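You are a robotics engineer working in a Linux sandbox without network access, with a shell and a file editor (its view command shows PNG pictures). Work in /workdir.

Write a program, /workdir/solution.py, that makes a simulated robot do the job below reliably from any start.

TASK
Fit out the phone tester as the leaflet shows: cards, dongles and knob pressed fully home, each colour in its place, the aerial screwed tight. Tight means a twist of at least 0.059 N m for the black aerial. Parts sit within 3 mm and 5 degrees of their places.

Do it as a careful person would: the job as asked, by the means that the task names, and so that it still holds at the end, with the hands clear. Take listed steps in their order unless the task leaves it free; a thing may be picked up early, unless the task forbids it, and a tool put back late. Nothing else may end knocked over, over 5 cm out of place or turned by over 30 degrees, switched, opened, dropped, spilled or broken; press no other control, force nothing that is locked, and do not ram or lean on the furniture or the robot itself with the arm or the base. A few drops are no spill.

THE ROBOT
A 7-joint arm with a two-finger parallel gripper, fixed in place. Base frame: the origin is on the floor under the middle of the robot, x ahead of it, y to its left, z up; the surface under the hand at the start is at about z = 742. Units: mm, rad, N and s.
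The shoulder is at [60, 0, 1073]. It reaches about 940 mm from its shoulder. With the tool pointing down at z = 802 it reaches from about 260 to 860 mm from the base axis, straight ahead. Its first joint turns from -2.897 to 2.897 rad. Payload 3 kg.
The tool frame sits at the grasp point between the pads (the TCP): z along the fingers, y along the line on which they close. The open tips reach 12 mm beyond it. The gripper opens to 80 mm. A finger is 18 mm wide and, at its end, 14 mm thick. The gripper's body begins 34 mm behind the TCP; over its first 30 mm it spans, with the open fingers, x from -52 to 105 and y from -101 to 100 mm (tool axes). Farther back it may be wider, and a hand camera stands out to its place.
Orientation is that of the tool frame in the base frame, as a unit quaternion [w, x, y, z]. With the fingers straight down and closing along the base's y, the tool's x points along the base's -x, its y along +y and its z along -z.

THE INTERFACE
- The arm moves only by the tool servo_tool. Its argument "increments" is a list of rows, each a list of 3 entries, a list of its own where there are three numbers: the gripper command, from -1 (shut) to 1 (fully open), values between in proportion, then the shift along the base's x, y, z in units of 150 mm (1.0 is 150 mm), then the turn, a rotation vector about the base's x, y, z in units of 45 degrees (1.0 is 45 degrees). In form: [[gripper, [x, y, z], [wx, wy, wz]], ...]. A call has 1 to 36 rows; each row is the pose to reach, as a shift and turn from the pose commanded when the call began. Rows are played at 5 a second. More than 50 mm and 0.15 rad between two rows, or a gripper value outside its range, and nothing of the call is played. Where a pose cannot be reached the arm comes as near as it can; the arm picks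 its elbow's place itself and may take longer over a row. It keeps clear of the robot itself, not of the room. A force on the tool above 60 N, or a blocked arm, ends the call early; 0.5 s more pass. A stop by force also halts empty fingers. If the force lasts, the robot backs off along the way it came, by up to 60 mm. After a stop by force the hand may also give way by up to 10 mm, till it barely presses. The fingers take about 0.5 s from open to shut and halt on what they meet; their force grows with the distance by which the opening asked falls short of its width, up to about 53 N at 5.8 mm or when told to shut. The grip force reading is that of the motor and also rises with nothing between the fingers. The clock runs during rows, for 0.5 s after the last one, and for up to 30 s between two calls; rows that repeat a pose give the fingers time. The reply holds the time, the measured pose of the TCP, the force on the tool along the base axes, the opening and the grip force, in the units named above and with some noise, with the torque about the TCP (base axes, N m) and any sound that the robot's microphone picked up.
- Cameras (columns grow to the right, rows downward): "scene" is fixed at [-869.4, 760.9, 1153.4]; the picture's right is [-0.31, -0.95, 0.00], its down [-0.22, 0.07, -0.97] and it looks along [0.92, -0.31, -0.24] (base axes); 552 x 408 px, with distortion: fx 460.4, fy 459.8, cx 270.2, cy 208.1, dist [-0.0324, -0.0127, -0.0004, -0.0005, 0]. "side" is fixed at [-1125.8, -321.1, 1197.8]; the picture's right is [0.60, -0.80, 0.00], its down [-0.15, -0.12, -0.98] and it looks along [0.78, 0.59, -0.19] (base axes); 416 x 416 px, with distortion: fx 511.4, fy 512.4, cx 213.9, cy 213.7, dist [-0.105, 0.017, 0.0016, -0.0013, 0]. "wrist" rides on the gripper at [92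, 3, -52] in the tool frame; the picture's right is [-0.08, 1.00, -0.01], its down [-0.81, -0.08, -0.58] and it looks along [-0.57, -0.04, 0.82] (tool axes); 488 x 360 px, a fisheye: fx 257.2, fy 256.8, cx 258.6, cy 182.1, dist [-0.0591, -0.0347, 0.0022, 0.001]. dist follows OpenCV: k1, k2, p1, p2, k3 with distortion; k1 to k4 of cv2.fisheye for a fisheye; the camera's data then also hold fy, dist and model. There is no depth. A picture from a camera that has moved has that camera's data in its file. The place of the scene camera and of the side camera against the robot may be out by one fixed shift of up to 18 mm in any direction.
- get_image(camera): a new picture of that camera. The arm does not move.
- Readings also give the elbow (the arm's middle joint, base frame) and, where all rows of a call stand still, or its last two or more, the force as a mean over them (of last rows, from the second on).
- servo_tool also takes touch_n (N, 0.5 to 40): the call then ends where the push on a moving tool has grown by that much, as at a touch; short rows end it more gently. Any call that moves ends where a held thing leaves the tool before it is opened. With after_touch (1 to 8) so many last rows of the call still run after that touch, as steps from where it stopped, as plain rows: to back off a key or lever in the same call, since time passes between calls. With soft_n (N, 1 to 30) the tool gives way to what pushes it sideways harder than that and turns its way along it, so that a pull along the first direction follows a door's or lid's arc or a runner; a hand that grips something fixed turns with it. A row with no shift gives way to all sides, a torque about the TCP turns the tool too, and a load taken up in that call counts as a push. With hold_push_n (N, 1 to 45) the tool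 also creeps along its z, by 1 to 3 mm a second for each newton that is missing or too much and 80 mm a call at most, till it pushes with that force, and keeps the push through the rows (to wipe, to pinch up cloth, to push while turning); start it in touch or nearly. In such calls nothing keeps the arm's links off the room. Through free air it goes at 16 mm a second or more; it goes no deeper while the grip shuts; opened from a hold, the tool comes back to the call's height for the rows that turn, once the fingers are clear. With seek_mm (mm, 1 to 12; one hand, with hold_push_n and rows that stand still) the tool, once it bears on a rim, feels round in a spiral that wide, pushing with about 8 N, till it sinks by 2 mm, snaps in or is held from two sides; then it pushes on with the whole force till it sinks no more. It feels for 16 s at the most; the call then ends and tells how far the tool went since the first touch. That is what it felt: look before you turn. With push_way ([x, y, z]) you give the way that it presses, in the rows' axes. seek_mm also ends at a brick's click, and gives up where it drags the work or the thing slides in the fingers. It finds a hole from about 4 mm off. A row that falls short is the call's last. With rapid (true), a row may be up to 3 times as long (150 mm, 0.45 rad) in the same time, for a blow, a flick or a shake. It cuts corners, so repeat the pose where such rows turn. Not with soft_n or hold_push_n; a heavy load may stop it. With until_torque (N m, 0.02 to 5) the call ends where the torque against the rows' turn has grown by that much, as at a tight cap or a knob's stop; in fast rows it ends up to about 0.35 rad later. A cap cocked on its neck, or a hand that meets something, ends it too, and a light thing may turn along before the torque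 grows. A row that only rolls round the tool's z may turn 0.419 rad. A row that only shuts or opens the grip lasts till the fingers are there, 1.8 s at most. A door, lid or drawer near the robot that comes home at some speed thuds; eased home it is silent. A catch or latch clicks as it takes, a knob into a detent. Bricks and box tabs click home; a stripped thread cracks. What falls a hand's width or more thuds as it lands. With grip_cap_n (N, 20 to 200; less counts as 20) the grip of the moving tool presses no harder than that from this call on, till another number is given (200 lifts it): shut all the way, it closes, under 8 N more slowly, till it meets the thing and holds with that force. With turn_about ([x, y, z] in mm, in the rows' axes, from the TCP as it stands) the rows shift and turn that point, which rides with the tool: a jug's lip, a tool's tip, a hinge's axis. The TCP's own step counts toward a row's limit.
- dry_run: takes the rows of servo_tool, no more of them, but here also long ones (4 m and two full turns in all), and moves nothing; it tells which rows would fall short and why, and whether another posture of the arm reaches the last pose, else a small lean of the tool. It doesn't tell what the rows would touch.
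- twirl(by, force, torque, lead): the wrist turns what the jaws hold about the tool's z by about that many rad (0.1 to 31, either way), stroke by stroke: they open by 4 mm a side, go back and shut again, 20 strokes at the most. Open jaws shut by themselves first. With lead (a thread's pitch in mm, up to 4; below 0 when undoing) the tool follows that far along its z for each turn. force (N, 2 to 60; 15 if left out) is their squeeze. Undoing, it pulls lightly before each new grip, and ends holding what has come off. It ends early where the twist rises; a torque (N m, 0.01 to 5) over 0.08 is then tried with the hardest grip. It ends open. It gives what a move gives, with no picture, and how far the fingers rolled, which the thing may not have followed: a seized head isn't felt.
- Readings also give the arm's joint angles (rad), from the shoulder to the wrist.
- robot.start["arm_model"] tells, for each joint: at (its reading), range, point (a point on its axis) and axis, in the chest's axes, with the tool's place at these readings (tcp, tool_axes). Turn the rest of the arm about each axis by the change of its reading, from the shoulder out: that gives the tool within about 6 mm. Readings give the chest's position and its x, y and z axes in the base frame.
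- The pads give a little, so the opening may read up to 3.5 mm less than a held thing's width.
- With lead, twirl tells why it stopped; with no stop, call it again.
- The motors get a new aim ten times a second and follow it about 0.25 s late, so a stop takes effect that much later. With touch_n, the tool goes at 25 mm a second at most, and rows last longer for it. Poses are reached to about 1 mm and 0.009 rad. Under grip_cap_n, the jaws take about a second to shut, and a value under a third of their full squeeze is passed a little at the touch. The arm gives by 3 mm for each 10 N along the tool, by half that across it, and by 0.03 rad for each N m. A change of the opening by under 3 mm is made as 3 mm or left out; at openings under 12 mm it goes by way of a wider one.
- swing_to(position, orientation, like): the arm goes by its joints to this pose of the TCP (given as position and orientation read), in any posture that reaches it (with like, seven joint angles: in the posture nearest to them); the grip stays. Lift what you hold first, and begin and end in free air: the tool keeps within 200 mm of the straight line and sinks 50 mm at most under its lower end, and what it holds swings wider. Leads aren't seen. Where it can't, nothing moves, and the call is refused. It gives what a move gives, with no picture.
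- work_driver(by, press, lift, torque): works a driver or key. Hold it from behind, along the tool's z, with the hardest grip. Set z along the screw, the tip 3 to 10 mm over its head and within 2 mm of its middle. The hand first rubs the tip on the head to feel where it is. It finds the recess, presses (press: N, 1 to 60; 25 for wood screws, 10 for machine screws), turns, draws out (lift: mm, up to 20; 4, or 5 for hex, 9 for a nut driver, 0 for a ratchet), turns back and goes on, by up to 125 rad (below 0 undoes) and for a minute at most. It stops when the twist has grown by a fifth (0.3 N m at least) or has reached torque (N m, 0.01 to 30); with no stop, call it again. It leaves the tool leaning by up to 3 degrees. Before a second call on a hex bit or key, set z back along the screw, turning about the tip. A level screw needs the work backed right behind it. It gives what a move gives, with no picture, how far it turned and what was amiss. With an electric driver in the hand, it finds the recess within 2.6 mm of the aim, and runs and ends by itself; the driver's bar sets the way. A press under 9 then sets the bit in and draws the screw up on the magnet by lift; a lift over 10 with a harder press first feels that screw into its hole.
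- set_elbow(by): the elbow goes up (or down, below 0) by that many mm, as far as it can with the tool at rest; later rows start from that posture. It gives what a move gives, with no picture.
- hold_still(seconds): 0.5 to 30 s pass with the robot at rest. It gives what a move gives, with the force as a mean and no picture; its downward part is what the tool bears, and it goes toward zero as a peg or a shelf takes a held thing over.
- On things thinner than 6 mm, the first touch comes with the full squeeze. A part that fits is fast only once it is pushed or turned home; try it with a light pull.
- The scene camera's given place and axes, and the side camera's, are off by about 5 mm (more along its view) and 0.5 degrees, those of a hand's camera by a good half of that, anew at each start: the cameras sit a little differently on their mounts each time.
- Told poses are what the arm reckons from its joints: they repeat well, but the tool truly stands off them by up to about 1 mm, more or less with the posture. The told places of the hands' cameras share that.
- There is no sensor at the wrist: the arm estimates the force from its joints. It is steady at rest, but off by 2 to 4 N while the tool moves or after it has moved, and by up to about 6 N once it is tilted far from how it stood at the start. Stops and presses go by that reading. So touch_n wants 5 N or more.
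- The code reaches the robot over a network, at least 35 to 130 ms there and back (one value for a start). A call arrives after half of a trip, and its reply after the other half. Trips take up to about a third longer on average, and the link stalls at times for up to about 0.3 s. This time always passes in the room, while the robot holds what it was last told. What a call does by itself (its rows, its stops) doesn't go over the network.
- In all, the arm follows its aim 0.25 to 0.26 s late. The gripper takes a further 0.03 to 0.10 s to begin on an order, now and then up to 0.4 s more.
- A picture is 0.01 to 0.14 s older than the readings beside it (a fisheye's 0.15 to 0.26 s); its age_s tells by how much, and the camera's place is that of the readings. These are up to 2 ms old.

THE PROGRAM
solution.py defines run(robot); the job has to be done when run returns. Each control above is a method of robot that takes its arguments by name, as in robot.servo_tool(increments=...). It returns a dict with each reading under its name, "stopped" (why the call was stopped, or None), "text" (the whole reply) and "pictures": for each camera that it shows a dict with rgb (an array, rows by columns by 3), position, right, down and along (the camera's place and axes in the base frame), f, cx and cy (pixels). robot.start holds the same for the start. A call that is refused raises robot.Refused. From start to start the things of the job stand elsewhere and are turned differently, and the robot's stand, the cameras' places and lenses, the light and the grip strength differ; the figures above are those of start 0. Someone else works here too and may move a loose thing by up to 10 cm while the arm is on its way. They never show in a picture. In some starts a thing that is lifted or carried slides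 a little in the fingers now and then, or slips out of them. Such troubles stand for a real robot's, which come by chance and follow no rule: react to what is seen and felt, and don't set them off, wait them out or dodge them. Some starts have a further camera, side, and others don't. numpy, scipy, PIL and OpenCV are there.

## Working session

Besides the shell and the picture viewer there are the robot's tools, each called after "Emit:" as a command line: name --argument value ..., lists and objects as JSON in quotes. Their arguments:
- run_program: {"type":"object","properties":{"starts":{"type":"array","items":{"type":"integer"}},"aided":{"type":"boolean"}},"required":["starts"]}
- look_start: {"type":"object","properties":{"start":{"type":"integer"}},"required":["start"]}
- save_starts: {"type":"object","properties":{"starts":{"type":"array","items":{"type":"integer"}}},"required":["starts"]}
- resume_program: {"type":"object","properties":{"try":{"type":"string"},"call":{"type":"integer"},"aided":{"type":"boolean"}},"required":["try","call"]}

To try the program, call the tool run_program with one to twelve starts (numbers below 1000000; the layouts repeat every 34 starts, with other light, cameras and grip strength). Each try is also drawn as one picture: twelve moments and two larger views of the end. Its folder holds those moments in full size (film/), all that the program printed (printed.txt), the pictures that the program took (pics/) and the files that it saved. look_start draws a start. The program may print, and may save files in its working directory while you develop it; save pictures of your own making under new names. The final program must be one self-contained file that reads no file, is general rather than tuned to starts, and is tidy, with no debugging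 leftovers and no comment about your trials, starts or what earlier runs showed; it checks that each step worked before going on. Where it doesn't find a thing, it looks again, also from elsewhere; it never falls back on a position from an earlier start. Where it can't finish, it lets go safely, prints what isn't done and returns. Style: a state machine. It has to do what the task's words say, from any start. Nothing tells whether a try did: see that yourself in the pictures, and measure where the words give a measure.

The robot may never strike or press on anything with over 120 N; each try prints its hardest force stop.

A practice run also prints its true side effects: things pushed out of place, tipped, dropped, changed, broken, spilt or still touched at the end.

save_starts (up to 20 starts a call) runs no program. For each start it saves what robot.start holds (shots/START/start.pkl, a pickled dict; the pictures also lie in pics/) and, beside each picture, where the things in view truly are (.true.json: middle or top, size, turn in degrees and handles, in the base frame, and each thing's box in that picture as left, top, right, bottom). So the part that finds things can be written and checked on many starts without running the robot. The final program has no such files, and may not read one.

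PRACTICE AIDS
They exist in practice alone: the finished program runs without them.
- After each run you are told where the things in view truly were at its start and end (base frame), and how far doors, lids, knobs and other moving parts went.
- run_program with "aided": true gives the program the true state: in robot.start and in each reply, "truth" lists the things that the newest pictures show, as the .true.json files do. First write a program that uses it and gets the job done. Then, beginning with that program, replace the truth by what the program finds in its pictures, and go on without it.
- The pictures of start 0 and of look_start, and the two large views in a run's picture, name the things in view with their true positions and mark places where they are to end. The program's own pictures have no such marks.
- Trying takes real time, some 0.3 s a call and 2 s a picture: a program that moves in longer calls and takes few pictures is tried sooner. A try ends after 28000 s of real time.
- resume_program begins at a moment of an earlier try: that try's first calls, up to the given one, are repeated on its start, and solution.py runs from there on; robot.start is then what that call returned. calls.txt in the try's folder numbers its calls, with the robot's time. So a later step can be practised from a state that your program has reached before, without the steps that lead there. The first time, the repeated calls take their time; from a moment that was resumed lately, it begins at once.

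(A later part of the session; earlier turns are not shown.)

```bash
cd /workdir; cat src/30_vision.py src/40_finders.py
```

```text
# ---------------------------------------------------------------------------------------------
# Pictures, and the fitting of outlines to them
# ---------------------------------------------------------------------------------------------

def tool_pose(reading):
    w, x, y, z = reading["orientation"]
    return Pose(np.array(reading["position"], float), Rotation.from_quat([x, y, z, w]).as_matrix())


def told_camera(picture):
    axes = np.array([picture["right"], picture["down"], picture["along"]], float).T
    return Pose(np.array(picture["position"], float), Rotation.from_matrix(axes).as_matrix())


def blurred(image, sigma):
    return cv2.GaussianBlur(image, (0, 0), sigma)


def sample(image, pixels):
    """The image's values at these (column, row) places, which form a table."""
    return cv2.remap(image, np.ascontiguousarray(pixels, np.float32), None, cv2.INTER_LINEAR)


class Mount:
    """How far the wrist camera sits off its told place, as a step for Pose.nudged."""

    def __init__(self):
        self.error = np.zeros(7)


class View:
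    """A picture of the wrist camera, with the hand as it stood."""

    def __init__(self, picture, tool, opening, mount):
        self.rgb = np.asarray(picture["rgb"], np.float32)
        self.told, self.tool, self.mount = told_camera(picture), tool, mount
        self.focal = np.array([picture["f"], picture.get("fy", picture["f"])])
        self.centre = np.array([picture["cx"], picture["cy"]])
        self.lens = np.append(np.asarray(picture["dist"], float)[3::-1], 1.0)
        self.hand = Body(tool, fingers(round(opening)) + PALM)
        lit = cv2.findNonZero((blurred(self.rgb.max(axis=2), 1.5) > 30).astype(np.uint8))
        field = np.zeros(self.rgb.shape[:2], np.float32)
        if lit is not None:
            cv2.fillConvexPoly(field, cv2.convexHull(lit), 1.0)
        self.field = cv2.erode(field, np.ones((9, 9)), borderValue=0)

    @property
    def camera(self):
        return self.told.nudged(self.mount.error)

    @property
    def eye(self):
        return self.camera.origin

    def project(self, points):
        points = self.camera.local(points)
        angle = np.arctan2(length(points[..., :2]), points[..., 2])
        radius = angle * np.polyval(self.lens, np.minimum(angle, 1.2) ** 2)
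        return self.centre + self.focal * unit(points[..., :2]) * radius[..., None]

    def rays(self):
        """The direction in which each pixel looks."""
        offsets = (np.dstack(np.indices(self.field.shape)[::-1]) - self.centre) / self.focal
        angles = np.linspace(0, 1.2, 200)
        angle = np.interp(length(offsets), angles * np.polyval(self.lens, angles ** 2), angles)
        return np.dstack([unit(offsets) * np.sin(angle)[..., None], np.cos(angle)]) @ self.camera.axes.T

    def sees(self, points, screens=()):
        pixels = self.project(points)
        seen = sample(self.field, pixels if pixels.ndim == 3 else pixels[None]) > 0.5
        seen = seen.reshape(points.shape[:-1])
        for body in (self.hand, *screens):
            seen[seen] = ~body.hides(self.eye, points[seen])
        return seen

    def colours(self, points):
        """The colours at a list or a table of points."""
        pixels = self.project(points)
        return sample(self.rgb, pixels if pixels.ndim == 3 else pixels[None]).reshape(points.shape)


def edge_strength(step, tone):
    """How well colour steps from outside to inside agree with the tones that are expected."""
    return np.where(tone.any(axis=-1), (step * tone).sum(axis=-1), length(step) / 1.5)


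class Trace:
    """The visible part of an outline in one view, and the picture's edges next to it."""
    FAINT = 6.0

    def __init__(self, view, pose, outline, screens=()):
        edges = outline(pose.local(view.eye))
        self.view, self.edges = view, edges.only(view.sees(pose.world(edges.points), screens))
        self.pixels = self.project(pose)
        along = unit(self.project(pose, 0.2 * self.edges.along) - self.pixels)
        outward = self.project(pose, 0.2 * self.edges.outward) - self.pixels
        normals = along[:, ::-1] * (-1, 1)
        self.normals = normals * np.sign((normals * outward).sum(axis=1))[:, None]
        self.targets, self.found = self.pixels, np.zeros(len(self.pixels), bool)

    def project(self, pose, offset=0.0):
        return self.view.project(pose.world(self.edges.points + offset))

    def scores(self, pose, steps, blur):
        """How much edge the outline lies on after each of these steps."""
        thin = slice(None, None, len(self.pixels) // 120 + 1)
        slopes = np.array([self.project(pose.nudged(1e-3 * way)) - self.project(pose)
                           for way in np.eye(7)])[:, thin] / 1e-3
        pixels = self.project(pose)[thin] + np.tensordot(steps, slopes, 1)
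        image, across = blurred(self.view.rgb, blur), (blur + 0.3) * self.normals[thin]
        step = sample(image, pixels - across) - sample(image, pixels + across)
        strength = edge_strength(step, self.edges.tone[thin])
        return (strength / (np.abs(strength) + 25) * sample(self.view.field, pixels)).sum(axis=1)

    def snap(self, reach):
        """Finds the best edge within reach (px) of each point."""
        offsets = np.arange(-reach - 1, reach + 1.01, 0.25)
        lines = self.pixels[:, None] + offsets[:, None] * self.normals[:, None]
        along = (self.normals[:, ::-1] * (-1, 1))[:, None]
        profile = sum(sample(self.view.rgb, lines + k * along) for k in (-1, 0, 1)) / 3
        strength = edge_strength(profile[:, :-6] - profile[:, 6:], self.edges.tone[:, None])
        before, here, after = strength[:, :-2], strength[:, 1:-1], strength[:, 2:]
        offsets = offsets[4:-4]
        peaks = np.where((here >= before) & (here > after) & (here > self.FAINT), here, 0)
        best = np.arange(len(peaks)), (peaks / (1 + (2 * offsets / reach) ** 2)).argmax(axis=1)
        bend = np.minimum(before[best] - 2 * here[best] + after[best], -1e-6)
        offset = offsets[best[1]] + np.clip(0.125 * (before[best] - after[best]) / bend, -0.2, 0.2)
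        self.targets, self.found = self.pixels + offset[:, None] * self.normals, peaks[best] > 0
        return self

    def misses(self, pose):
        return ((self.project(pose) - self.targets) * self.normals).sum(axis=1)[self.found]


def doubt(x=0.0, y=0.0, z=0.0, roll=0.0, pitch=0.0, yaw=0.0, size=0.0):
    """How far a pose may be out, in its own axes; angles in degrees."""
    return np.array([x, y, z, roll * DEG, pitch * DEG, yaw * DEG, size])


def robust_step(misses, spread, tolerance):
    """The step that makes misses(step) small, given the spread that is expected of it."""
    ways = np.diag(spread)[spread > 0]
    amounts = np.zeros(len(ways))
    for _ in range(5):
        now = misses(amounts @ ways)
        slopes = np.array([misses(amounts @ ways + 0.01 * way) - now for way in ways]) / 0.01
        weighted = slopes * 2 / (1 + (now / tolerance) ** 2)
        amounts -= np.linalg.solve(weighted @ slopes.T + np.eye(len(ways)), weighted @ now + amounts)
    return amounts @ ways


@dataclass(frozen=True, eq=False)
class Fit:
    pose: Pose
    visible: int     # points of the outline,
    support: float   # and the share of them that lie on edges of the pictures
    traces: list

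    def sure(self, what, least_support=0.7):
        if self.support < least_support:
            raise Setback(f"{what} was not found")
        return self.pose


def traces_of(views, pose, outline, screens):
    traces = (Trace(view, pose, outline, screens) for view in views)
    return [trace for trace in traces if len(trace.pixels)]


def search(views, guess, outline, spread, screens=()):
    """The step from the guess at which the outline lies best, by a search that narrows."""
    traces = traces_of(views, guess, outline, screens)
    draws, best = np.random.default_rng(0), np.zeros((1, 7))
    for width, blur in ((2.2, 2.0), (0.7, 1.5), (0.3, 1.0), (0.12, 0.7)):
        tries = best[draws.integers(len(best), size=2500)] + draws.uniform(-width, width, (2500, 7))
        tries = np.vstack([best, tries]) * (spread > 0)
        score = sum(trace.scores(guess, tries * spread, blur) for trace in traces)
        best = tries[np.argsort(0.2 * length(tries) ** 2 - score)[:25]]
    return best[0] * spread


def fit(views, guess, outline, spread, screens=(), wide=False):
    """Fits an outline to the views. wide: the guess may be out by more than a few pixels."""
    pose = guess.nudged(search(views, guess, outline, spread, screens)) if wide else guess
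    start = pose
    for reach in (3.5, 2.5, 1.5):
        traces = [trace.snap(reach) for trace in traces_of(views, pose, outline, screens)]
        if traces:
            pose = start.nudged(robust_step(
                lambda step: np.concatenate([t.misses(start.nudged(step)) for t in traces]),
                spread, reach / 4))
    hits = sum((np.abs(trace.misses(pose)) < 1).sum() for trace in traces)
    visible = sum(len(trace.pixels) for trace in traces)
    return Fit(pose, visible, hits / max(visible, 15), traces)


def refit(views, guess, outline, frame, spread, screens=()):
    """A wide fit whose spread is given in another frame than the thing's own."""
    inner = guess.within(frame)
    found = fit(views, frame, lambda eye: outline(inner.local(eye)).placed(inner), spread, screens,
                wide=True)
    return replace(found, pose=found.pose.carrying(inner))


def best_fit(fits):
    return max(fits, key=lambda found: found.support)


def calibrate(traces, tester, mount):
    """Corrects the camera's mount from traces of the tester, and gives the tester's pose."""
    def misses(step):
        mount.error = step[7:]
        return np.concatenate([trace.misses(tester.nudged(step[:7])) for trace in traces])

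    spread = np.concatenate([doubt(20, 20, 20, yaw=5, size=0.1), doubt(1, 1, 1, 0.12, 0.12, 0.12)])
    step = robust_step(misses, spread, 0.7)
    mount.error = step[7:]
    return tester.nudged(step[:7])


class Chart:
    """A grid of points on a plane, on which views can be laid out true to scale."""

    def __init__(self, pose, half_width, half_depth, cell):
        xs, ys = (np.arange(-half, half + cell / 2, cell) for half in (half_width, half_depth))
        self.pose, self.cell = pose, cell
        self.points = pose.world(np.stack([*np.meshgrid(xs, ys), np.zeros((len(ys), len(xs)))], -1))

    def stencil(self, patches, yaw, size):
        """Draws (corners, value) patches about their origin; gives the drawing and its extent."""
        turn = size * rotation(yaw * UP)[:2, :2] / self.cell
        outlines = [np.array(corners) @ turn.T for corners, _ in patches]
        half = np.ceil(np.abs(np.vstack(outlines)).max(axis=0)).astype(int) + 1
        drawing, extent = np.zeros((2, *(2 * half[::-1] + 1)), np.float32)
        for corners, (_, value) in zip(outlines, patches):
            corners = [np.round(16 * (corners + half)).astype(np.int32)]
            cv2.fillPoly(drawing, corners, float(value), shift=4)
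            cv2.fillPoly(extent, corners, 1.0, shift=4)
        return drawing, extent

    def likeness(self, image, seen, patches, yaw=0.0, size=1.0):
        """The correlation of the seen image with the patches, placed at each point."""
        def summed(values, weights):
            return cv2.filter2D(values, -1, weights, borderType=cv2.BORDER_CONSTANT)

        drawing, extent = self.stencil(patches, yaw, size)
        seen = seen.astype(np.float32)
        image = image.astype(np.float32) * seen
        count = np.maximum(summed(seen, extent), 1)
        mean, drawn = summed(image, extent) / count, summed(seen, drawing) / count
        variance = np.maximum(summed(image ** 2, extent) / count - mean ** 2, 0) + 50
        drawn_variance = np.maximum(summed(seen, drawing ** 2) / count - drawn ** 2, 0) + 0.01
        match = (summed(image, drawing) / count - mean * drawn) / np.sqrt(variance * drawn_variance)
        return match * np.minimum(1.25 * count / extent.sum(), 1)

    def peak(self, scores, yaw=0.0, size=1.0):
        """The best score and the level pose that it stands for."""
        cell = np.unravel_index(scores.argmax(), scores.shape)
        return scores[cell], Pose.level(self.points[cell], self.pose.yaw + yaw, self.pose.scale * size)

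    def peaks(self, scores, count, apart):
        """The cells and poses of the best few scores that stand so far apart."""
        for _ in range(count):
            cell = np.unravel_index(scores.argmax(), scores.shape)
            scores = np.where(length(self.points - self.points[cell]) < apart, -np.inf, scores)
            yield cell, replace(self.pose, origin=self.points[cell])


def best_of(scored):
    return max(scored, key=lambda entry: entry[0])


# ---------------------------------------------------------------------------------------------
# Finding the things
# ---------------------------------------------------------------------------------------------

def spot_tester(view):
    """A rough pose of the tester, a dark board with two rows of pale sockets, or None."""
    camera = view.camera
    level = ROUGH_BENCH_HEIGHT + BOARD + 5
    middle = camera.origin + camera.axes[:, 2] * (level - camera.origin[2]) / camera.axes[2, 2]
    chart = Chart(Pose.level(middle), 510, 510, 3)
    red, seen = blurred(view.colours(chart.points)[..., 0], 0.9), view.sees(chart.points)
    case = [(rectangle(0, 0, 235, 165), 1), (rectangle(0, 0, *BOARD_SIZE), 0)]
    sockets = [(rectangle(0, 0, 176, 108), 0)] + [
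        (rectangle(*box.middle[:2], *2 * box.half[:2]), 1) for box in CARD_SOCKETS + USB_SOCKETS]
    _, rough = best_of(chart.peak(chart.likeness(red, seen, case, yaw) / 2
                                  + chart.likeness(red, seen, sockets, yaw), yaw)
                       for yaw in np.arange(0, 360, 7.5) * DEG)
    pitch = COLUMNS[1] - COLUMNS[0]
    found = best_fit(fit([view], rough.child((shift, 0, -BOARD - 5), turn), tester_outline,
                         doubt(7, 6, 5, yaw=3, size=0.05), wide=True)
                     for shift in (-pitch, 0, pitch) for turn in (0, np.pi))
    return found.pose if found.support > 0.8 else None


def find_rack(views, tester, kind, screens):
    """The fit of the dark block in which parts of this kind stand."""
    width, depth, height = 2 * kind.rack[0].half
    patches = [(rectangle(0, 0, width + 50, depth + 30), 1), (rectangle(0, 0, width, depth), 0)]
    chart = Chart(tester.child((0, 0, height - 4)), 350, 210, 3)
    seen = np.array([view.sees(chart.points, screens) for view in views])
    shades = np.array([view.colours(chart.points).min(axis=2) for view in views])
    shade = (shades * seen).sum(axis=0) / np.maximum(seen.sum(axis=0), 1)
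    yaws = np.arange(-90, 90, 5) * DEG
    scores = np.array([chart.likeness(shade, seen.sum(axis=0) > 2, patches, yaw) for yaw in yaws])
    fits = []
    for cell, rough in chart.peaks(scores.max(axis=0), 5, 40):
        rough = rough.child((0, 0, 4 - height), yaws[scores.argmax(axis=0)[cell]])
        parts = [Body(rough.child((0, y, kind.rest)), kind.solids) for y in SEATS]
        fits.append(fit(views, rough, outline_of(kind.rack, DARKER, 5), doubt(9, 4, yaw=2),
                        screens + parts, wide=True))
    return best_fit(fits)


def find_leaflet(view, tester):
    """The fit of the leaflet, which stands behind the tester, by its dark drawings."""
    patches = [(rectangle(0, 145, 440, 270), 1)] + [(corners, 0) for corners in DARK_DRAWINGS]
    bench, scored = tester.origin[2], []
    for back, yaw in itertools.product(range(60, 286, 25), np.arange(-24, 25, 8) * DEG):
        stand = replace(tester, scale=1.0).child((0, back, 0), yaw)
        chart = Chart(sheet_of(stand).child((0, 138, 0)), 420, 156, 6)
        shade, seen = view.colours(chart.points).mean(axis=2), view.sees(chart.points)
        on_bench = np.abs(chart.points[..., 2] - bench) < 16
        scored += [chart.peak(chart.likeness(shade, seen, patches, 0, size) * on_bench, 0, size)
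                   for size in (0.85, 0.93, 1.01, 1.09)]
    _, rough = best_of(scored)
    stretch = (bench - view.eye[2]) / (rough.origin[2] - view.eye[2])
    rough = Pose(view.eye + stretch * (rough.origin - view.eye), rough.axes, rough.scale * stretch)
    return fit([view], rough, leaflet_outline, doubt(5, 5, 1, yaw=3, size=0.03), wide=True)


def disc_scores(views, chart, radius, tone, screens):
    """For each point of a chart, how well the views agree on a disc of this tone there."""
    total, weight = 0.0, 16.0
    for view in views:
        image = blurred(view.colours(chart.points) @ np.float32(tone), 0.7)
        seen = view.sees(chart.points, screens)
        for way in towards(np.arange(0, 360, 22.5) * DEG)[:, :2] / chart.cell:
            inner, outer = (np.round(way * (radius + side)).astype(int) for side in (-2, 2))
            step = np.roll(image, inner, (0, 1)) - np.roll(image, outer, (0, 1))
            counts = np.roll(seen, outer, (0, 1))
            total, weight = total + counts * step / (np.abs(step) + 10), weight + counts
    return total / weight


def find_standing(views, ground, half_width, kind, screens):
    """The fit of a round part that stands on this ground: the knob is known by its top, the
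    aerial as a pile of dark discs."""
    heights, radius, tone = ((KNOB.top,), 10.2, BLUER) if kind is KNOB else ((20, 35, 50, 65), 4.5, DARKER)
    charts = [Chart(ground.child(height * UP), half_width, half_width, 2) for height in (0, *heights)]
    scores = sum(disc_scores(views, chart, radius, tone, screens) for chart in charts[1:])
    return best_fit(fit(views, rough, kind.outline, doubt(1.5, 1.5), screens, wide=True)
                    for _, rough in charts[0].peaks(scores, 3, 15))


COLOUR_BINS = (40, 40, 20)


def colour_bins(rgb):
    """Sorts colours by their redness, blueness and brightness."""
    red, green, blue = np.moveaxis(np.log(rgb + 20), -1, 0)
    bins = (14 * (red - green) + 18, 14 * (blue - green) + 22, 2.5 * (red + green + blue) - 23)
    return np.ravel_multi_index([values.astype(int) for values in bins], COLOUR_BINS, mode="clip")


def colour_odds(bins):
    """The logarithm of how common each colour is among these."""
    counts = np.bincount(bins, minlength=np.prod(COLOUR_BINS)).reshape(COLOUR_BINS)
    return np.log(gaussian_filter(counts / len(bins), 0.6).ravel() + 2e-4)


def paint_odds(colour, draws):
    """The colour odds of a paint, in any shade and with some sheen."""
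    shade, sheen = draws.uniform(0.45, 1.35, (4000, 1)), 50 * draws.uniform(size=(4000, 1)) ** 3 - 6
    return colour_odds(colour_bins(np.clip(colour * shade * draws.normal(1, 0.05, (4000, 3)) + sheen, 0, 255)))


class Hull:
    """For each cell of a block over the bench, the evidence that each of some paints fills it:
    that all views show that paint there, rather than what is known to lie behind."""
    HEIGHT = 120.0

    def __init__(self, views, bench, half_width, cell, paints, bodies):
        self.cell, self.corner = cell, bench - (half_width, half_width, 2 * cell)
        across = int(2 * half_width / cell)
        self.shape = (across, across, int(self.HEIGHT / cell))
        self.points = self.corner + cell * np.stack(np.indices(self.shape), -1).reshape(across, -1, 3)
        odds = [paint_odds(paint, np.random.default_rng(0)) for paint in paints]
        total, weight = -2.0, 1.0
        for view in views:
            evidence, depth = self.evidence(view, bench[2], odds, bodies)
            pixels = view.project(self.points)
            seen = length(self.points - view.eye) < sample(depth, pixels) + cell / 2
            total = total + np.array([sample(image, pixels) * seen for image in evidence])
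            weight = weight + seen
        self.values = (total / weight).reshape(len(paints), -1)

    @staticmethod
    def evidence(view, bench_height, odds, bodies):
        """For each paint, a picture of the evidence for it; and how far each pixel sees."""
        rays, bins = view.rays(), colour_bins(blurred(view.rgb, 0.6))
        depths = np.array([(bench_height - view.eye[2]) / np.minimum(rays[..., 2], -0.01)]
                          + [body.entry(view.eye, rays) for body in bodies])
        free = (view.field > 0) & np.isinf(view.hand.entry(view.eye, rays, 1.5))
        behind, usual = depths.argmin(axis=0), np.zeros(bins.shape)
        for thing in np.unique(behind[free]):
            shown = free & (behind == thing)
            usual[shown] = colour_odds(bins[shown])[bins[shown]]
        return ([np.float32(np.clip(paint[bins] - usual, -2.5, 1.5)) for paint in odds],
                np.float32(depths.min(axis=0) * free))

    def at(self, points, paints):
        cells = np.moveaxis(np.round((points - self.corner) / self.cell).astype(int), -1, 0)
        return self.values[paints, np.ravel_multi_index(cells, self.shape, mode="clip")]

    def best_pose(self, kind, size):
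        """The best score and pose for a part whose solids have the paints, by breeding poses.
        It scores by the evidence within it, less that for its first paint round about it."""
        draws = np.random.default_rng(0)
        inside = [solid.middle + solid.half * draws.uniform(-0.85, 0.85, (int(3 * length(solid.half)), 3))
                  for solid in kind.solids]
        paints = np.repeat(np.arange(len(inside)), [len(some) for some in inside])
        around = kind.middle + draws.uniform(-50, 50, (4000, 3))
        around = around[np.abs(Body(Pose.level((0, 0, 0)), kind.solids).distance(around) - 3 - self.cell) < 2]
        inside, around = (size * (points - kind.middle) for points in (np.vstack(inside), around[:60]))
        block = self.values[0].reshape(self.shape)
        likely = np.argsort((gaussian_filter(block, 12 / self.cell) / 2 - gaussian_filter(block, 1)).ravel())
        middles, turns = self.points.reshape(-1, 3)[likely[:1500]], Rotation.random(1500, random_state=0)
        for shake, keep in zip(np.geomspace(8, 0.3, 12), np.geomspace(800, 20, 12).astype(int)):
            parents = draws.integers(len(middles), size=6000)
            flips = np.eye(12, 3)[draws.integers(12, size=6000)] * np.pi
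            middles = middles[parents] + draws.normal(0, shake, (6000, 3))
            turns = (turns[parents] * Rotation.from_rotvec(flips)
                     * Rotation.from_rotvec(draws.normal(0, shake / 20, (6000, 3))))
            axes = turns.inv().as_matrix()
            scores = (self.at(middles[:, None] + inside @ axes, paints).mean(axis=1)
                      - np.maximum(self.at(middles[:, None] + around @ axes, 0) + 1, 0).mean(axis=1))
            best = np.argsort(-scores)[:keep]
            middles, turns = middles[best], turns[best]
        return scores.max(), Pose(middles[0], turns[0].as_matrix(), size).child(-kind.middle)


def find_part(views, ground, half_width, part, bodies):
    """The fit of a part at any pose, within so far of a spot on the bench."""
    if part.kind is KNOB:
        found = find_standing(views, ground, half_width, KNOB, bodies)
        if found.support > 0.6:
            return found
    hull = Hull(views, ground.origin, half_width, 1 + half_width / 120, part.paints, bodies)
    _, rough = hull.best_pose(part.kind, ground.scale)
    return refit(views, rough, outline_of(part.kind.solids), Pose.level(rough.world(part.kind.middle)),
                 doubt(1, 1, 1, 2, 2, 2), bodies)


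def lattice(xs, ys, zs):
    """Points that fill a block, given by its extent along each axis."""
    ticks = [np.unique(np.linspace(np.min(span), np.max(span), 5)) for span in (xs, ys, zs)]
    return np.stack(np.meshgrid(*ticks), axis=-1).reshape(-1, 3)


def colour_at(views, points, screens=()):
    colours = np.vstack([view.colours(points)[view.sees(points, screens)] for view in views])
    if len(colours) < 5:
        raise Setback("a colour could not be seen")
    return np.median(colours, axis=0)


def name_colours(colours, white, palette):
    """Gives each colour its own name from the palette."""
    def features(rgb):
        logs = np.log(np.array(rgb, float) + 15)
        brightness = logs.mean(axis=1, keepdims=True)
        return np.hstack([logs - brightness, 0.5 * (brightness - brightness.mean())])

    cost = length(features(PAPER * np.array(colours) / white)[:, None]
                  - features(list(palette.values()))) ** 2
    rows, names = linear_sum_assignment(cost)
    if cost[rows, names].sum() > 0.55 * cost.mean() * len(rows):
        raise Setback("the colours could not be told apart")
    return [list(palette)[name] for name in names]


def tab_turn(views, card, height, screens=()):
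    """0 if the white tab is at the +x end of this card's top, else half a turn."""
    ends = [colour_at(views, card.child(yaw=turn).world(lattice((15.5, 18.5), (-1.5, 1.5), height)),
                      screens).min() for turn in (0, np.pi)]
    return 0.0 if ends[0] > ends[1] else np.pi


def read_plan(view, leaflet):
    """From the leaflet's view from above: the paper's white, and for cards and for dongles the
    colour, spot and turn of each."""
    sheet = sheet_of(leaflet)
    border = Edges.polygon(rectangle(0, 0, 199, 130), 0, DARKER, 8)
    drawing = fit([view], replace(sheet.child((*PLAN_MIDDLE, 0)), scale=sheet.scale * PLAN_SCALE),
                  lambda _eye: border, doubt(2, 2, 2, yaw=0.5), wide=True).sure("the view from above")
    white, plan = colour_at([view], drawing.world(lattice((-80, 80), (-88, -74), 0))), {}
    for kind, row in ((CARD, CARD_ROW), (DONGLE, DONGLE_ROW)):
        tops = [drawing.child((x, row, 0), QUARTER) for x in COLUMNS]
        patch = lattice((-0.25, 0.25), (-0.17, 0.17), 0) * (*kind.widths[::-1], 0)
        names = name_colours([colour_at([view], top.world(patch)) for top in tops], white, kind.palette)
        plan[kind] = [(name, (x, row), QUARTER + (kind is CARD and tab_turn([view], top, 0)))
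                      for name, x, top in zip(names, COLUMNS, tops)]
    return white, plan


def read_rack(views, rack, kind, white):
    """For each colour's name, the pose of that part in the rack and how it looks."""
    poses = [rack.child((0, y, kind.rest)) for y in SEATS]
    patch = lattice((-0.25, 0.25), 0, (41, 46)) * (kind.widths[1], 0, 1)
    colours = [colour_at(views, pose.world(patch)) for pose in poses]
    if kind is CARD:
        poses = [pose.child(yaw=tab_turn(views, pose, 47)) for pose in poses]
    return dict(zip(name_colours(colours, white, kind.palette), zip(poses, colours)))
```

```bash
cd /workdir; cat dev/tail.py dev/util.py dev/sim.py dev/ed.py dev/build.sh dev/par.sh
```

```text
# ---- dev recorder (not part of the final program)
import pickle, traceback, time, builtins
DROP = {}
np.set_printoptions(precision=1, suppress=True, linewidth=200)
LOG, REC, JOB, SAID = [], [], [], []
KEYS = ('time_s','position','orientation','ft_force','moment','width','finger_force','joint angles','elbow','chest position','chest axes','text','pictures','truth','stopped','mean force',"joints allow a turn about the tool's z of")
def log(*a): LOG.append(' '.join(str(x) for x in a))
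def print(*a): log('##', *a); SAID.append(' '.join(str(x) for x in a))
def solids_name(s): return next((k for k, v in globals().items() if v is s), 'KNOB.solids')
class Spy:
    def __init__(s, robot):
        s.robot, s.start, s.Refused, s.n, s.dropped = robot, robot.start, robot.Refused, 0, set()
        s.rng = np.random.default_rng(int(np.asarray(robot.start['pictures']['wrist']['rgb']).sum()))
    def drop(s, kw):
        j = JOB[0]; rows = kw['increments']; s.dropped.add(j.part)
        if s.rng.uniform() >= DROP.get(j.part.kind.name, 0): return None
        k = int(len(rows) * s.rng.uniform() ** 1.5 * 0.85); g = 2 * (j.arm.opening + 12) / 80 - 1; log('## HARNESS DROP', k, len(rows))
        rows = rows[:k] + [[g, *r[1:]] for r in rows[k:k + 2]]; rows += [rows[-1]] * 2 + [[-1, *rows[-1][1:]]] * 3
        r = s.robot.servo_tool(increments=rows)
        return {**r, 'stopped': 'the held thing left the tool'}
    def __getattr__(s, name):
        def call(**kw):
            s.n += 1; j = JOB[0]; T = j.scene.tester
            r = name == 'servo_tool' and j.state is State.CARRY and j.part not in s.dropped and s.drop(kw) or getattr(s.robot, name)(**kw)
            tag = f"{s.n} {j.state.name} {j.part.name if j.part else ''} {name[:5]}"
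            extra = {k: v for k, v in r.items() if k not in KEYS and not k.startswith('stopped')}
            if name == 'dry_run':
                if 'would fall short' in r: log(tag, str(extra)[:200])
                return r
            if name == 'get_image':
                REC.append(dict(n=s.n, state=j.state.name, part=j.part.name if j.part else None, pic=r['pictures']['wrist'], width=j.arm.opening, truth=r.get('truth'),
                                held=j.grasp and vars(j.grasp.held), pose=j.part and vars(j.part.pose), home=j.part and vars(j.part.home.pose), paints=j.part and j.part.paints, visit=len(VISITS),
                                bodies=[(vars(b.pose), solids_name(b.solids)) for b in j.scene.bodies(j.part)],
                                parts=[(p.name, vars(p.pose), p.status.name) for p in j.scene.parts]))
                log(tag); return {k: v for k, v in r.items() if k != 'truth'}
            P = tool_pose(r); where = P.origin; A = np.eye(3)
            if T: A = T.axes; where = (P.origin - T.origin) @ A
            foot = '' if not j.holding else f"foot{(P.carrying(j.grasp.held).origin - j.place.pose.origin) @ A}"
            po = j.arm.posture(P)
            log(tag, ','.join(k for k in kw if k not in ('increments', 'camera')), 't', r['time_s'], where, foot, 'F', np.array(r.get('mean force', r['ft_force'])) @ A, 'w', r['width'],
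                'q7 %.2f/%.2f el %d' % (r['joint angles'][6], po.roll - .785, po.forearm.local(r['elbow'])[1]), (r['stopped'] or '').split('; the commanded')[0], extra or '')
            return {k: v for k, v in r.items() if k != 'truth'}
        return call
VISITS = []
def true_of(part):
    for r in REC[:-4:-1]:
        for t in r['truth'] or []:
            if all(w in t['name'] for w in part.name.split()): return t
def watch(name):
    f = getattr(Job, name)
    def g(j):
        VISITS.append(name); t = time.process_time(); held = j.grasp and j.grasp.held; nxt = f(j); p, T = j.part, j.scene.tester
        if name == 'choose' and nxt is State.PICK:
            h = j.grasp.held
            log('#> plan', p.name, 'pitch', round(np.arctan2(-h.axes[0, 2], -h.axes[2, 2]) / DEG), 'w', round(j.grasp.width), 'shallow' * int(j.grasp.shallow), 'home' if j.place is p.home else (T.local(j.place.pose.origin), round(j.place.pose.tilt / DEG)), 'cpu', round(time.process_time() - t))
        if name == 'carry' and j.grasp.held is not held: log('#> slid', p.name, j.grasp.held.origin - held.origin, rotation_vector(j.grasp.held.axes @ held.axes.T) / DEG)
        if name == 'find':
            tr = true_of(p); m = p.pose.world(p.kind.middle)
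            log('#> found', p.name, T.local(m), 'tilt', round(p.pose.tilt / DEG), 'true', tr and ((m - tr['centre']), tr.get('tilt')), np.round(getattr(j, 'note', 0), 2).tolist())
        return nxt
    setattr(Job, name, g)
for st in State:
    if st is not State.END: watch(st.name.lower())
def run(robot):
    job = Job(Spy(robot)); JOB.append(job); t = time.process_time(); gave = []
    try:
        job.run()
        while DROP and job.pending and len(gave) < 2:
            gave.append(job.part.name); job.scene.parts.remove(job.part); job.scene.fixtures.append(Body(job.part.pose, job.part.kind.solids)); job.state = State.CHOOSE; job.run()
    except Exception: e = traceback.format_exc(); log(e); builtins.print(job.state, job.part and job.part.name, e[-160:])
    builtins.print(len(SAID) - 1, 'setbacks;', gave or '', SAID[-1:])
    sc = job.scene; log('cpu', time.process_time() - t)
    pickle.dump(dict(start=robot.start, rec=REC, mount=job.arm.mount.error, tester=sc.tester and vars(sc.tester), leaflet=job.leaflet and vars(job.leaflet),
                     racks={k.name: vars(b.pose) for k in (CARD, DONGLE) for b in sc.fixtures if b.solids is k.rack}, parts=[(p.kind.name, p.name, vars(p.home.pose), vars(p.pose), p.status.name, p.paints) for p in sc.parts]), open('rec.pkl', 'wb'))
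    open('log.txt', 'w').write('\n'.join(LOG) + '\n')
from sol import *
import pickle,time,sys
from cam import save
def draw(V,items,centre=None,half=60,z=4):
    """items: (pose, outline) pairs; crop round centre (world)"""
    im=cv2.resize(V.rgb.astype(np.uint8),None,fx=z,fy=z,interpolation=cv2.INTER_CUBIC)
    for k,(pose,ol) in enumerate(items):
        e=ol(pose.local(V.eye)); px=V.project(pose.world(e.points))
        for p in px: cv2.circle(im,tuple(np.round((p+.5)*z-.5).astype(int).tolist()),0 if z<3 else 1,[(0,255,0),(255,0,255),(255,255,0)][k%3],-1)
    if centre is not None:
        c=np.round(V.project(centre)*z).astype(int); h=int(half*z); c=np.clip(c,0,[im.shape[1],im.shape[0]])
        im=np.pad(im,((h,h),(h,h),(0,0)))[c[1]:c[1]+2*h,c[0]:c[0]+2*h]
    return np.ascontiguousarray(im[::-1,::-1])
def label(im,t): cv2.putText(im,str(t),(3,14),0,0.5,(255,255,0),1); return im
def sheet(f,ims,cols):
    ims=list(ims)
    while len(ims)%cols: ims.append(ims[0]*0)
    save(f,np.vstack([np.hstack(ims[i:i+cols]) for i in range(0,len(ims),cols)]))
def old(s):
    d=pickle.load(open(f'/workdir/runs/006_start{s}/views.pkl','rb')); m=Mount()
    Vs=[View(v,tool_pose({'position':v['tcp'],'orientation':v['q']}),80,m) for v in d['views']]
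    T=spot_tester(Vs[0]); use=Vs[:2]+Vs[4:11]
    for k in range(2):
        tr=[t for V in use for t in fit([V],T,tester_outline,doubt(5,5,5,yaw=1) if k==0 else doubt(1,1,1),wide=k==0).traces]
        T=calibrate(tr,T,m)
    return Vs,T,{t['name']:t for t in d['truth']}
np.set_printoptions(precision=2,suppress=True,linewidth=170)
import glob,os
class Run:
    def __init__(s,d):
        s.name=os.path.basename(d.rstrip('/')); s.d=D=pickle.load(open(d+'/rec.pkl','rb')); st=D['start']
        s.mount=Mount(); s.mount.error=D['mount']; s.cam=told_camera(st['pictures']['wrist']).within(tool_pose(st))
        P=lambda v:v and Pose(**v)
        s.tester=P(D['tester']); s.leaflet=P(D['leaflet']); s.racks={k:P(v) for k,v in D['racks'].items()}
        s.K={k.name:k for k in (CARD,DONGLE,KNOB,AERIAL)}; s.V=[]; s.truth0={t['name']:t for t in st.get('truth',[])}
        for r in D['rec']:
            V=View(r['pic'],told_camera(r['pic']).holder(s.cam),r['width'],s.mount)
            V.n,V.state,V.part,V.held,V.pose,V.home,V.width=r['n'],r['state'],r['part'],P(r['held']),P(r['pose']),P(r['home']),r['width']
            V.truth={short(t['name']):t for t in r['truth'] or []}; V.kind=V.part and s.K[V.part.split()[-1]]; s.V.append(V)
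            V.paints,V.visit,V.parts=r.get('paints'),r.get('visit'),r.get('parts'); V.bodies=[Body(P(p),eval(n)) for p,n in r.get('bodies',[])]
        s.truth0={short(n):t for n,t in s.truth0.items()}
        for V in s.of('SURVEY','LOCATE','READ','INVENTORY'): s.truth0={**V.truth,**s.truth0}
    def of(s,*states): return [V for V in s.V if V.state in states]
def short(n): return n.replace(' test','').replace('silver ','').replace('black aerial','aerial')
def runs(pat): return (Run(d) for d in sorted(glob.glob('/workdir/runs/'+pat),key=lambda d:(d.split('_start')[0],int(d.split('_start')[1].split('_')[0]))) if os.path.exists(d+'/rec.pkl'))
from cam import grid
def orth(V,P,ra,rb,res,y=0,st=10):
    A,B=np.meshgrid(np.arange(ra[0],ra[1],res),np.arange(rb[1],rb[0],-res))
    im=cv2.remap(V.rgb,V.project(P.world(np.stack([A,A*0+y,B],-1))).astype(np.float32),None,cv2.INTER_CUBIC)
    return grid((255*(np.clip(im,0,255)/255)**.7).astype(np.uint8),ra,rb,res,st)
from util import *
from cam import truth
class FakeRobot:
    Refused=KeyError
    def __init__(s,n): s.start=pickle.load(open(f'/workdir/shots/{n}/start.pkl','rb'))
    def dry_run(s,increments): assert len(increments)<=36; return {}
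def put(arm,P):
    x,y,z,w=Rotation.from_matrix(P.axes).as_quat(); arm.reading={**arm.reading,'position':P.origin,'orientation':[w,x,y,z]}
def make(n,back=165):
    th={short(k):v for k,v in truth(n).items()}; job=Job(FakeRobot(n)); sc=job.scene
    C={k:np.array([v['centre'] for m,v in th.items() if m.endswith(k.name)]) for k in STEPS}
    s=length(C[CARD][:,None]-C[CARD]).max()/138; a,b=C[CARD].mean(0),C[DONGLE].mean(0)
    T=Pose.level(a,bearing(b-a),s).child((190,20,-29)); sc.tester=T
    sc.fixtures=[Body(sheet_of(T.child((20,max(back,T.local(C[KNOB][0])[1]+80),0))),SHEET),Body(T,TESTER_CASE),Body(T,TESTER_FITTINGS)]
    rng=np.random.default_rng(n)
    def add(k,name,pose,spot,turn=0): sc.parts.append(Part(k,name,None,Place(T.child((*spot,k.home),turn),k.turns,s*(k.mouth-k.home)),pose))
    for k,x,row in ((CARD,-190,CARD_ROW),(DONGLE,180,DONGLE_ROW)):
        rack=T.child((x,-20,0)); sc.fixtures.append(Body(rack,k.rack)); sc.seats[k]=[Place(rack.child((0,y,k.rest)),2,s*(k.rack[0].high[2]-k.rest)) for y in SEATS]
        for c,i in enumerate(rng.permutation(4)): add(k,f'{k.name[0]}{i}{c}',sc.seats[k][i].pose.child(yaw=np.pi*rng.integers(2)),(COLUMNS[c],row),QUARTER)
    for k,spot in ((KNOB,SHAFT),(AERIAL,STUD)): add(k,k.name,Pose.level([*C[k][0][:2],T.origin[2]+s*k.rest],T.yaw,s),spot)
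    sc.fixtures.append(Body(sc.parts[-1].pose.child(-5*UP),AERIAL_STAND)); sc.seats[AERIAL]=[Place(sc.parts[-1].pose,24,0)]
    return job
def play(job,until=None):
    sc,arm,o=job.scene,job.arm,[]
    for _ in range(25):
        if until and until(job): break
        try: st=job.choose()
        except Setback as e: o.append(f'FAIL {job.part.name} {e}'); break
        if st is State.WITHDRAW: break
        p=job.part
        if st is State.SCREW:
            t=job.space(p).over(p.home.pose.world(AERIAL.grip*UP),20); p.status=Status.FITTED
            if t.axes[2,2]>-.99999: o.append('lean%.1f'%(np.arccos(-t.axes[2,2])/DEG))
            continue
        if st.name=='DRAG':
            a,b=job.stroke; p.pose=p.pose.shifted(b.origin-a.origin); o.append(f'{p.name}:drag'); put(arm,b.raised(HOVER))
            while Space(arm,sc,p).gap_to(Body(p.pose.raised(-1),p.kind.solids))>0: p.pose=p.pose.raised(-1)
            continue
        g,pl=job.grasp,job.place; tool=p.pose.holder(g.held); arm.reading={**arm.reading,'width':g.opening+18}
        if not job.space().route(backed_off(tool)): o.append('NOROUTE1 '+p.name)
        put(arm,tool.raised(HOVER)); p.status=Status.HELD; arm.reading['width']=g.width
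        c,t2=job.space().placing(g,pl)
        if not job.space().route(t2.raised(pl.depth+16),g): o.append('NOROUTE2 '+p.name)
        put(arm,backed_off(t2)); p.pose=t2.carrying(g.held); p.status=Status.FITTED if pl is p.home and p.kind is not AERIAL else Status.WAITING
        pitch=round(np.arctan2(-g.held.axes[0,2],-g.held.axes[2,2])/DEG); edge=g.width>1.2*p.kind.widths[0]
        if abs(pitch)>=15 or pl is not p.home or (edge and p.kind is CARD): o.append(f"{p.name}:{pitch}{'E'*int(edge)}{'' if pl is p.home else '>lie' if pl.pose.tilt>1 else '>rest'}")
    return o
if __name__=='__main__':
    for n in range(*map(int,sys.argv[1:4])):
        t=time.time(); print(n,*play(make(n)),round(time.time()-t),flush=True)
def edit(p,*pairs):
    import glob
    p=glob.glob('/workdir/src/'+p+'*')[0] if p.isdigit() else p
    s=open(p).read()
    for a,b in pairs:
        if isinstance(a,tuple): i=s.index(a[0]); j=s.index(a[1],i) if a[1] else len(s); s=s[:i]+b+s[j:]
        else: assert a in s,a; s=s.replace(a,b)
    open(p,'w').write(s)
#!/bin/bash
cd /workdir; cat src/*.py > dev/sol.py; cat src/*.py $1 > solution.py; python3 -c "import ast;ast.parse(open('/workdir/solution.py').read())"
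export OMP_NUM_THREADS=1 OPENBLAS_NUM_THREADS=1; (timeout 560 python3 $1 $2 $3 2 $4 > /tmp/a.txt 2>&1 &  timeout 560 python3 $1 $(($2+1)) $3 2 $4 > /tmp/b.txt 2>&1; wait); sort -n -s /tmp/a.txt /tmp/b.txt
```

```bash
cd /workdir; ls runs | tail -8; grep -n 'purple' runs/020_start7/log.txt | head -50 | cut -c1-220
```

```text
019_start23
019_start24
019_start3
019_start7
020_start23
020_start24
020_start3
020_start7
168:#> plan purple dongle pitch 30 w 18  home cpu 1
169:183 PICK purple dongle servo  t 306.9 [ -2.2 -31.1 102.4]  F [ 0.6  0.1 -0.3] w 47.9 q7 -0.57/-0.55 el 5  
170:185 PICK purple dongle servo  t 309.6 [179.8  47.2  83.3]  F [0.6 1.5 3.1] w 47.9 q7 -0.96/-1.06 el -18  
171:186 PICK purple dongle get_i
172:187 PICK purple dongle servo  t 311.1 [179.9  47.2  83.3]  F [0.3 1.4 3.2] w 29.7 q7 -0.96/-1.06 el -18  
173:188 PICK purple dongle servo touch_n t 313.7 [179.3  48.   47.5]  F [ 1.5 -0.   1.8] w 29.7 q7 -0.97/-1.07 el -17  
174:189 PICK purple dongle servo  t 314.9 [180.2  48.7  48.9]  F [ 1.3 -0.5  0.7] w 29.7 q7 -0.97/-1.06 el -15  
175:190 PICK purple dongle servo  t 316.0 [180.3  48.4  48.5]  F [ 0.3 -0.2  0.9] w 29.7 q7 -0.97/-1.06 el -15  
176:191 PICK purple dongle servo  t 317.2 [180.4  48.3  48.5]  F [-0.7  0.8  1.8] w 17.5 q7 -0.98/-1.08 el -16  
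177:192 PICK purple dongle servo  t 318.9 [180.2  48.   83.5] foot[148.9  80.8  14.8] F [0.8 1.6 2.6] w 17.5 q7 -0.94/-1.04 el -18  
178:194 CARRY purple dongle servo  t 322.9 [ 31.2 -33.3  93.3] foot[ 0.3 -0.  24.6] F [1.1 1.1 3. ] w 17.5 q7 -2.24/-2.41 el -49  
179:195 CARRY purple dongle get_i
180:#> slid purple dongle [ 5.3 -0.1 -3.9] [ 0.   6.9 -0. ]
181:196 INSERT purple dongle servo touch_n t 324.6 [ 29.3 -33.5  83.7] foot[-0.3 -0.1 15.2] F [ 0.6 -0.3  1.3] w 17.5 q7 -2.25/-2.41 el -41  
182:197 INSERT purple dongle servo  t 325.8 [ 28.9 -32.5  83. ] foot[-0.5  0.4 14.5] F [ 1.1 -1.3  1.3] w 17.5 q7 -2.25/-2.40 el -40  
183:198 INSERT purple dongle servo  t 327.0 [ 29.9 -33.2  83. ] foot[ 0.3  0.1 14.5] F [1.6 0.1 2.3] w 17.5 q7 -2.25/-2.41 el -41  
184:199 INSERT purple dongle servo touch_n t 329.1 [ 29.7 -33.5  77.1] foot[ 0.1 -0.2  8.6] F [ 0.9 -1.3  2.6] w 17.5 q7 -2.25/-2.41 el -40 stopped in row 8: the force on the tool changed by as much as was asked 
185:200 INSERT purple dongle servo hold_push_n,seek_mm,push_way t 335.4 [ 25.  -33.9  67.1] foot[-4.8 -0.8 -1.4] F [ 0.7 -1.1  9.5] w 17.5 q7 -2.25/-2.41 el -41 stopped in row 3: it sank and bears again, or is held from 
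186:201 INSERT purple dongle servo  t 336.6 [ 25.1 -33.9  67.1] foot[-4.7 -0.8 -1.4] F [-0.6 -0.8  7.7] w 17.5 q7 -2.25/-2.41 el -41  
187:202 INSERT purple dongle servo  t 337.8 [ 25.2 -33.8  67.1] foot[-4.6 -0.7 -1.4] F [-1.3 -2.  11.7] w 17.5 q7 -2.25/-2.41 el -41  
188:203 INSERT purple dongle servo  t 338.9 [ 25.2 -33.9  67. ] foot[-4.6 -0.7 -1.5] F [-1.2 -1.7 14.7] w 17.5 q7 -2.25/-2.41 el -41  
189:204 INSERT purple dongle servo  t 340.1 [ 25.4 -33.9  67. ] foot[-4.4 -0.7 -1.5] F [-1.8 -2.7 18.6] w 17.5 q7 -2.26/-2.41 el -41  
190:205 INSERT purple dongle servo  t 341.3 [ 25.4 -33.9  67. ] foot[-4.4 -0.6 -1.5] F [-1.7 -2.5 21.3] w 17.5 q7 -2.26/-2.42 el -42  
191:206 INSERT purple dongle servo  t 342.4 [ 25.5 -33.9  66.9] foot[-4.2 -0.6 -1.6] F [-2.9 -4.  25.5] w 17.5 q7 -2.26/-2.42 el -43  
192:207 INSERT purple dongle servo  t 343.6 [ 25.5 -33.9  66.9] foot[-4.2 -0.6 -1.6] F [-2.  -3.3 28.9] w 17.5 q7 -2.26/-2.42 el -42  
193:208 INSERT purple dongle servo  t 344.8 [ 25.5 -33.9  66.9] foot[-4.2 -0.5 -1.6] F [-0.8 -2.4 32.3] w 17.5 q7 -2.26/-2.42 el -42  
194:209 INSERT purple dongle servo  t 346.0 [ 25.4 -34.1  67. ] foot[-4.3 -0.7 -1.5] F [-2.3 -4.4 36.5] w 17.5 q7 -2.26/-2.42 el -42  
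195:210 INSERT purple dongle servo  t 347.1 [ 25.5 -34.1  67. ] foot[-4.1 -0.6 -1.5] F [-1.1 -3.3 39.8] w 17.5 q7 -2.26/-2.42 el -43  
196:211 INSERT purple dongle servo  t 348.3 [ 25.5 -34.1  67. ] foot[-4.1 -0.6 -1.5] F [-2.5 -5.2 44. ] w 17.5 q7 -2.26/-2.42 el -42  
197:212 INSERT purple dongle servo  t 349.5 [ 25.6 -34.   66.9] foot[-4.  -0.5 -1.6] F [-1.3 -1.4 46.8] w 17.5 q7 -2.26/-2.42 el -43  
198:213 INSERT purple dongle servo  t 351.4 [ 25.7 -33.8  66.9] foot[-4.  -0.7 -1.6] F [-1.   0.6  3.2] w 17.5 q7 -2.25/-2.41 el -41  
199:214 INSERT purple dongle servo  t 352.4 [ 25.7 -33.8  66.9]  F [-1.   0.8  2.7] w 30.4 q7 -2.25/-2.41 el -41  
200:215 INSERT purple dongle servo  t 354.0 [ 25.3 -33.  101.5]  F [1.3 0.4 0.9] w 30.4 q7 -2.23/-2.39 el -43  
201:216 FIND purple dongle servo  t 355.4 [ 25.6 -33.4 101.9]  F [2.1 0.1 1.1] w 79.9 q7 -2.24/-2.40 el -44  
202:218 FIND purple dongle servo  t 357.8 [ 79.8 -47.9 202.4]  F [ 0.8 -0.7  0.9] w 79.9 q7 -2.17/-2.31 el -44  
203:219 FIND purple dongle get_i
204:221 FIND purple dongle servo  t 361.7 [  9.1 -85.8 202.8]  F [1.1 0.2 1.4] w 79.9 q7 -0.56/-0.60 el -13  
205:222 FIND purple dongle get_i
206:224 FIND purple dongle servo  t 365.7 [-22.7 -10.3 202.2]  F [ 0.7 -0.1 -0.1] w 79.9 q7 1.12/1.16 el 9  
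207:225 FIND purple dongle get_i
208:227 FIND purple dongle servo  t 372.1 [ 42.6 -20.5 154. ]  F [0.8 0.5 1.8] w 79.9 q7 1.02/1.07 el 16  
209:228 FIND purple dongle get_i
210:230 FIND purple dongle servo  t 376.1 [ 29.7 -35.5 154.1]  F [-0.   0.1  1.8] w 79.9 q7 -0.51/-0.59 el -25  
211:231 FIND purple dongle get_i
212:233 FIND purple dongle servo  t 380.0 [ 46.8 -46.8 153.9]  F [0.6 1.  3.4] w 79.9 q7 -2.06/-2.27 el -62  
213:234 FIND purple dongle get_i
214:#> found purple dongle [ 44.3 -34.8  39.1] tilt 110 true (array([-0.8, -0.1,  0.2]), 109) [0.81, 0.87]
528:## Not done: purple dongle, knob, aerial.
```

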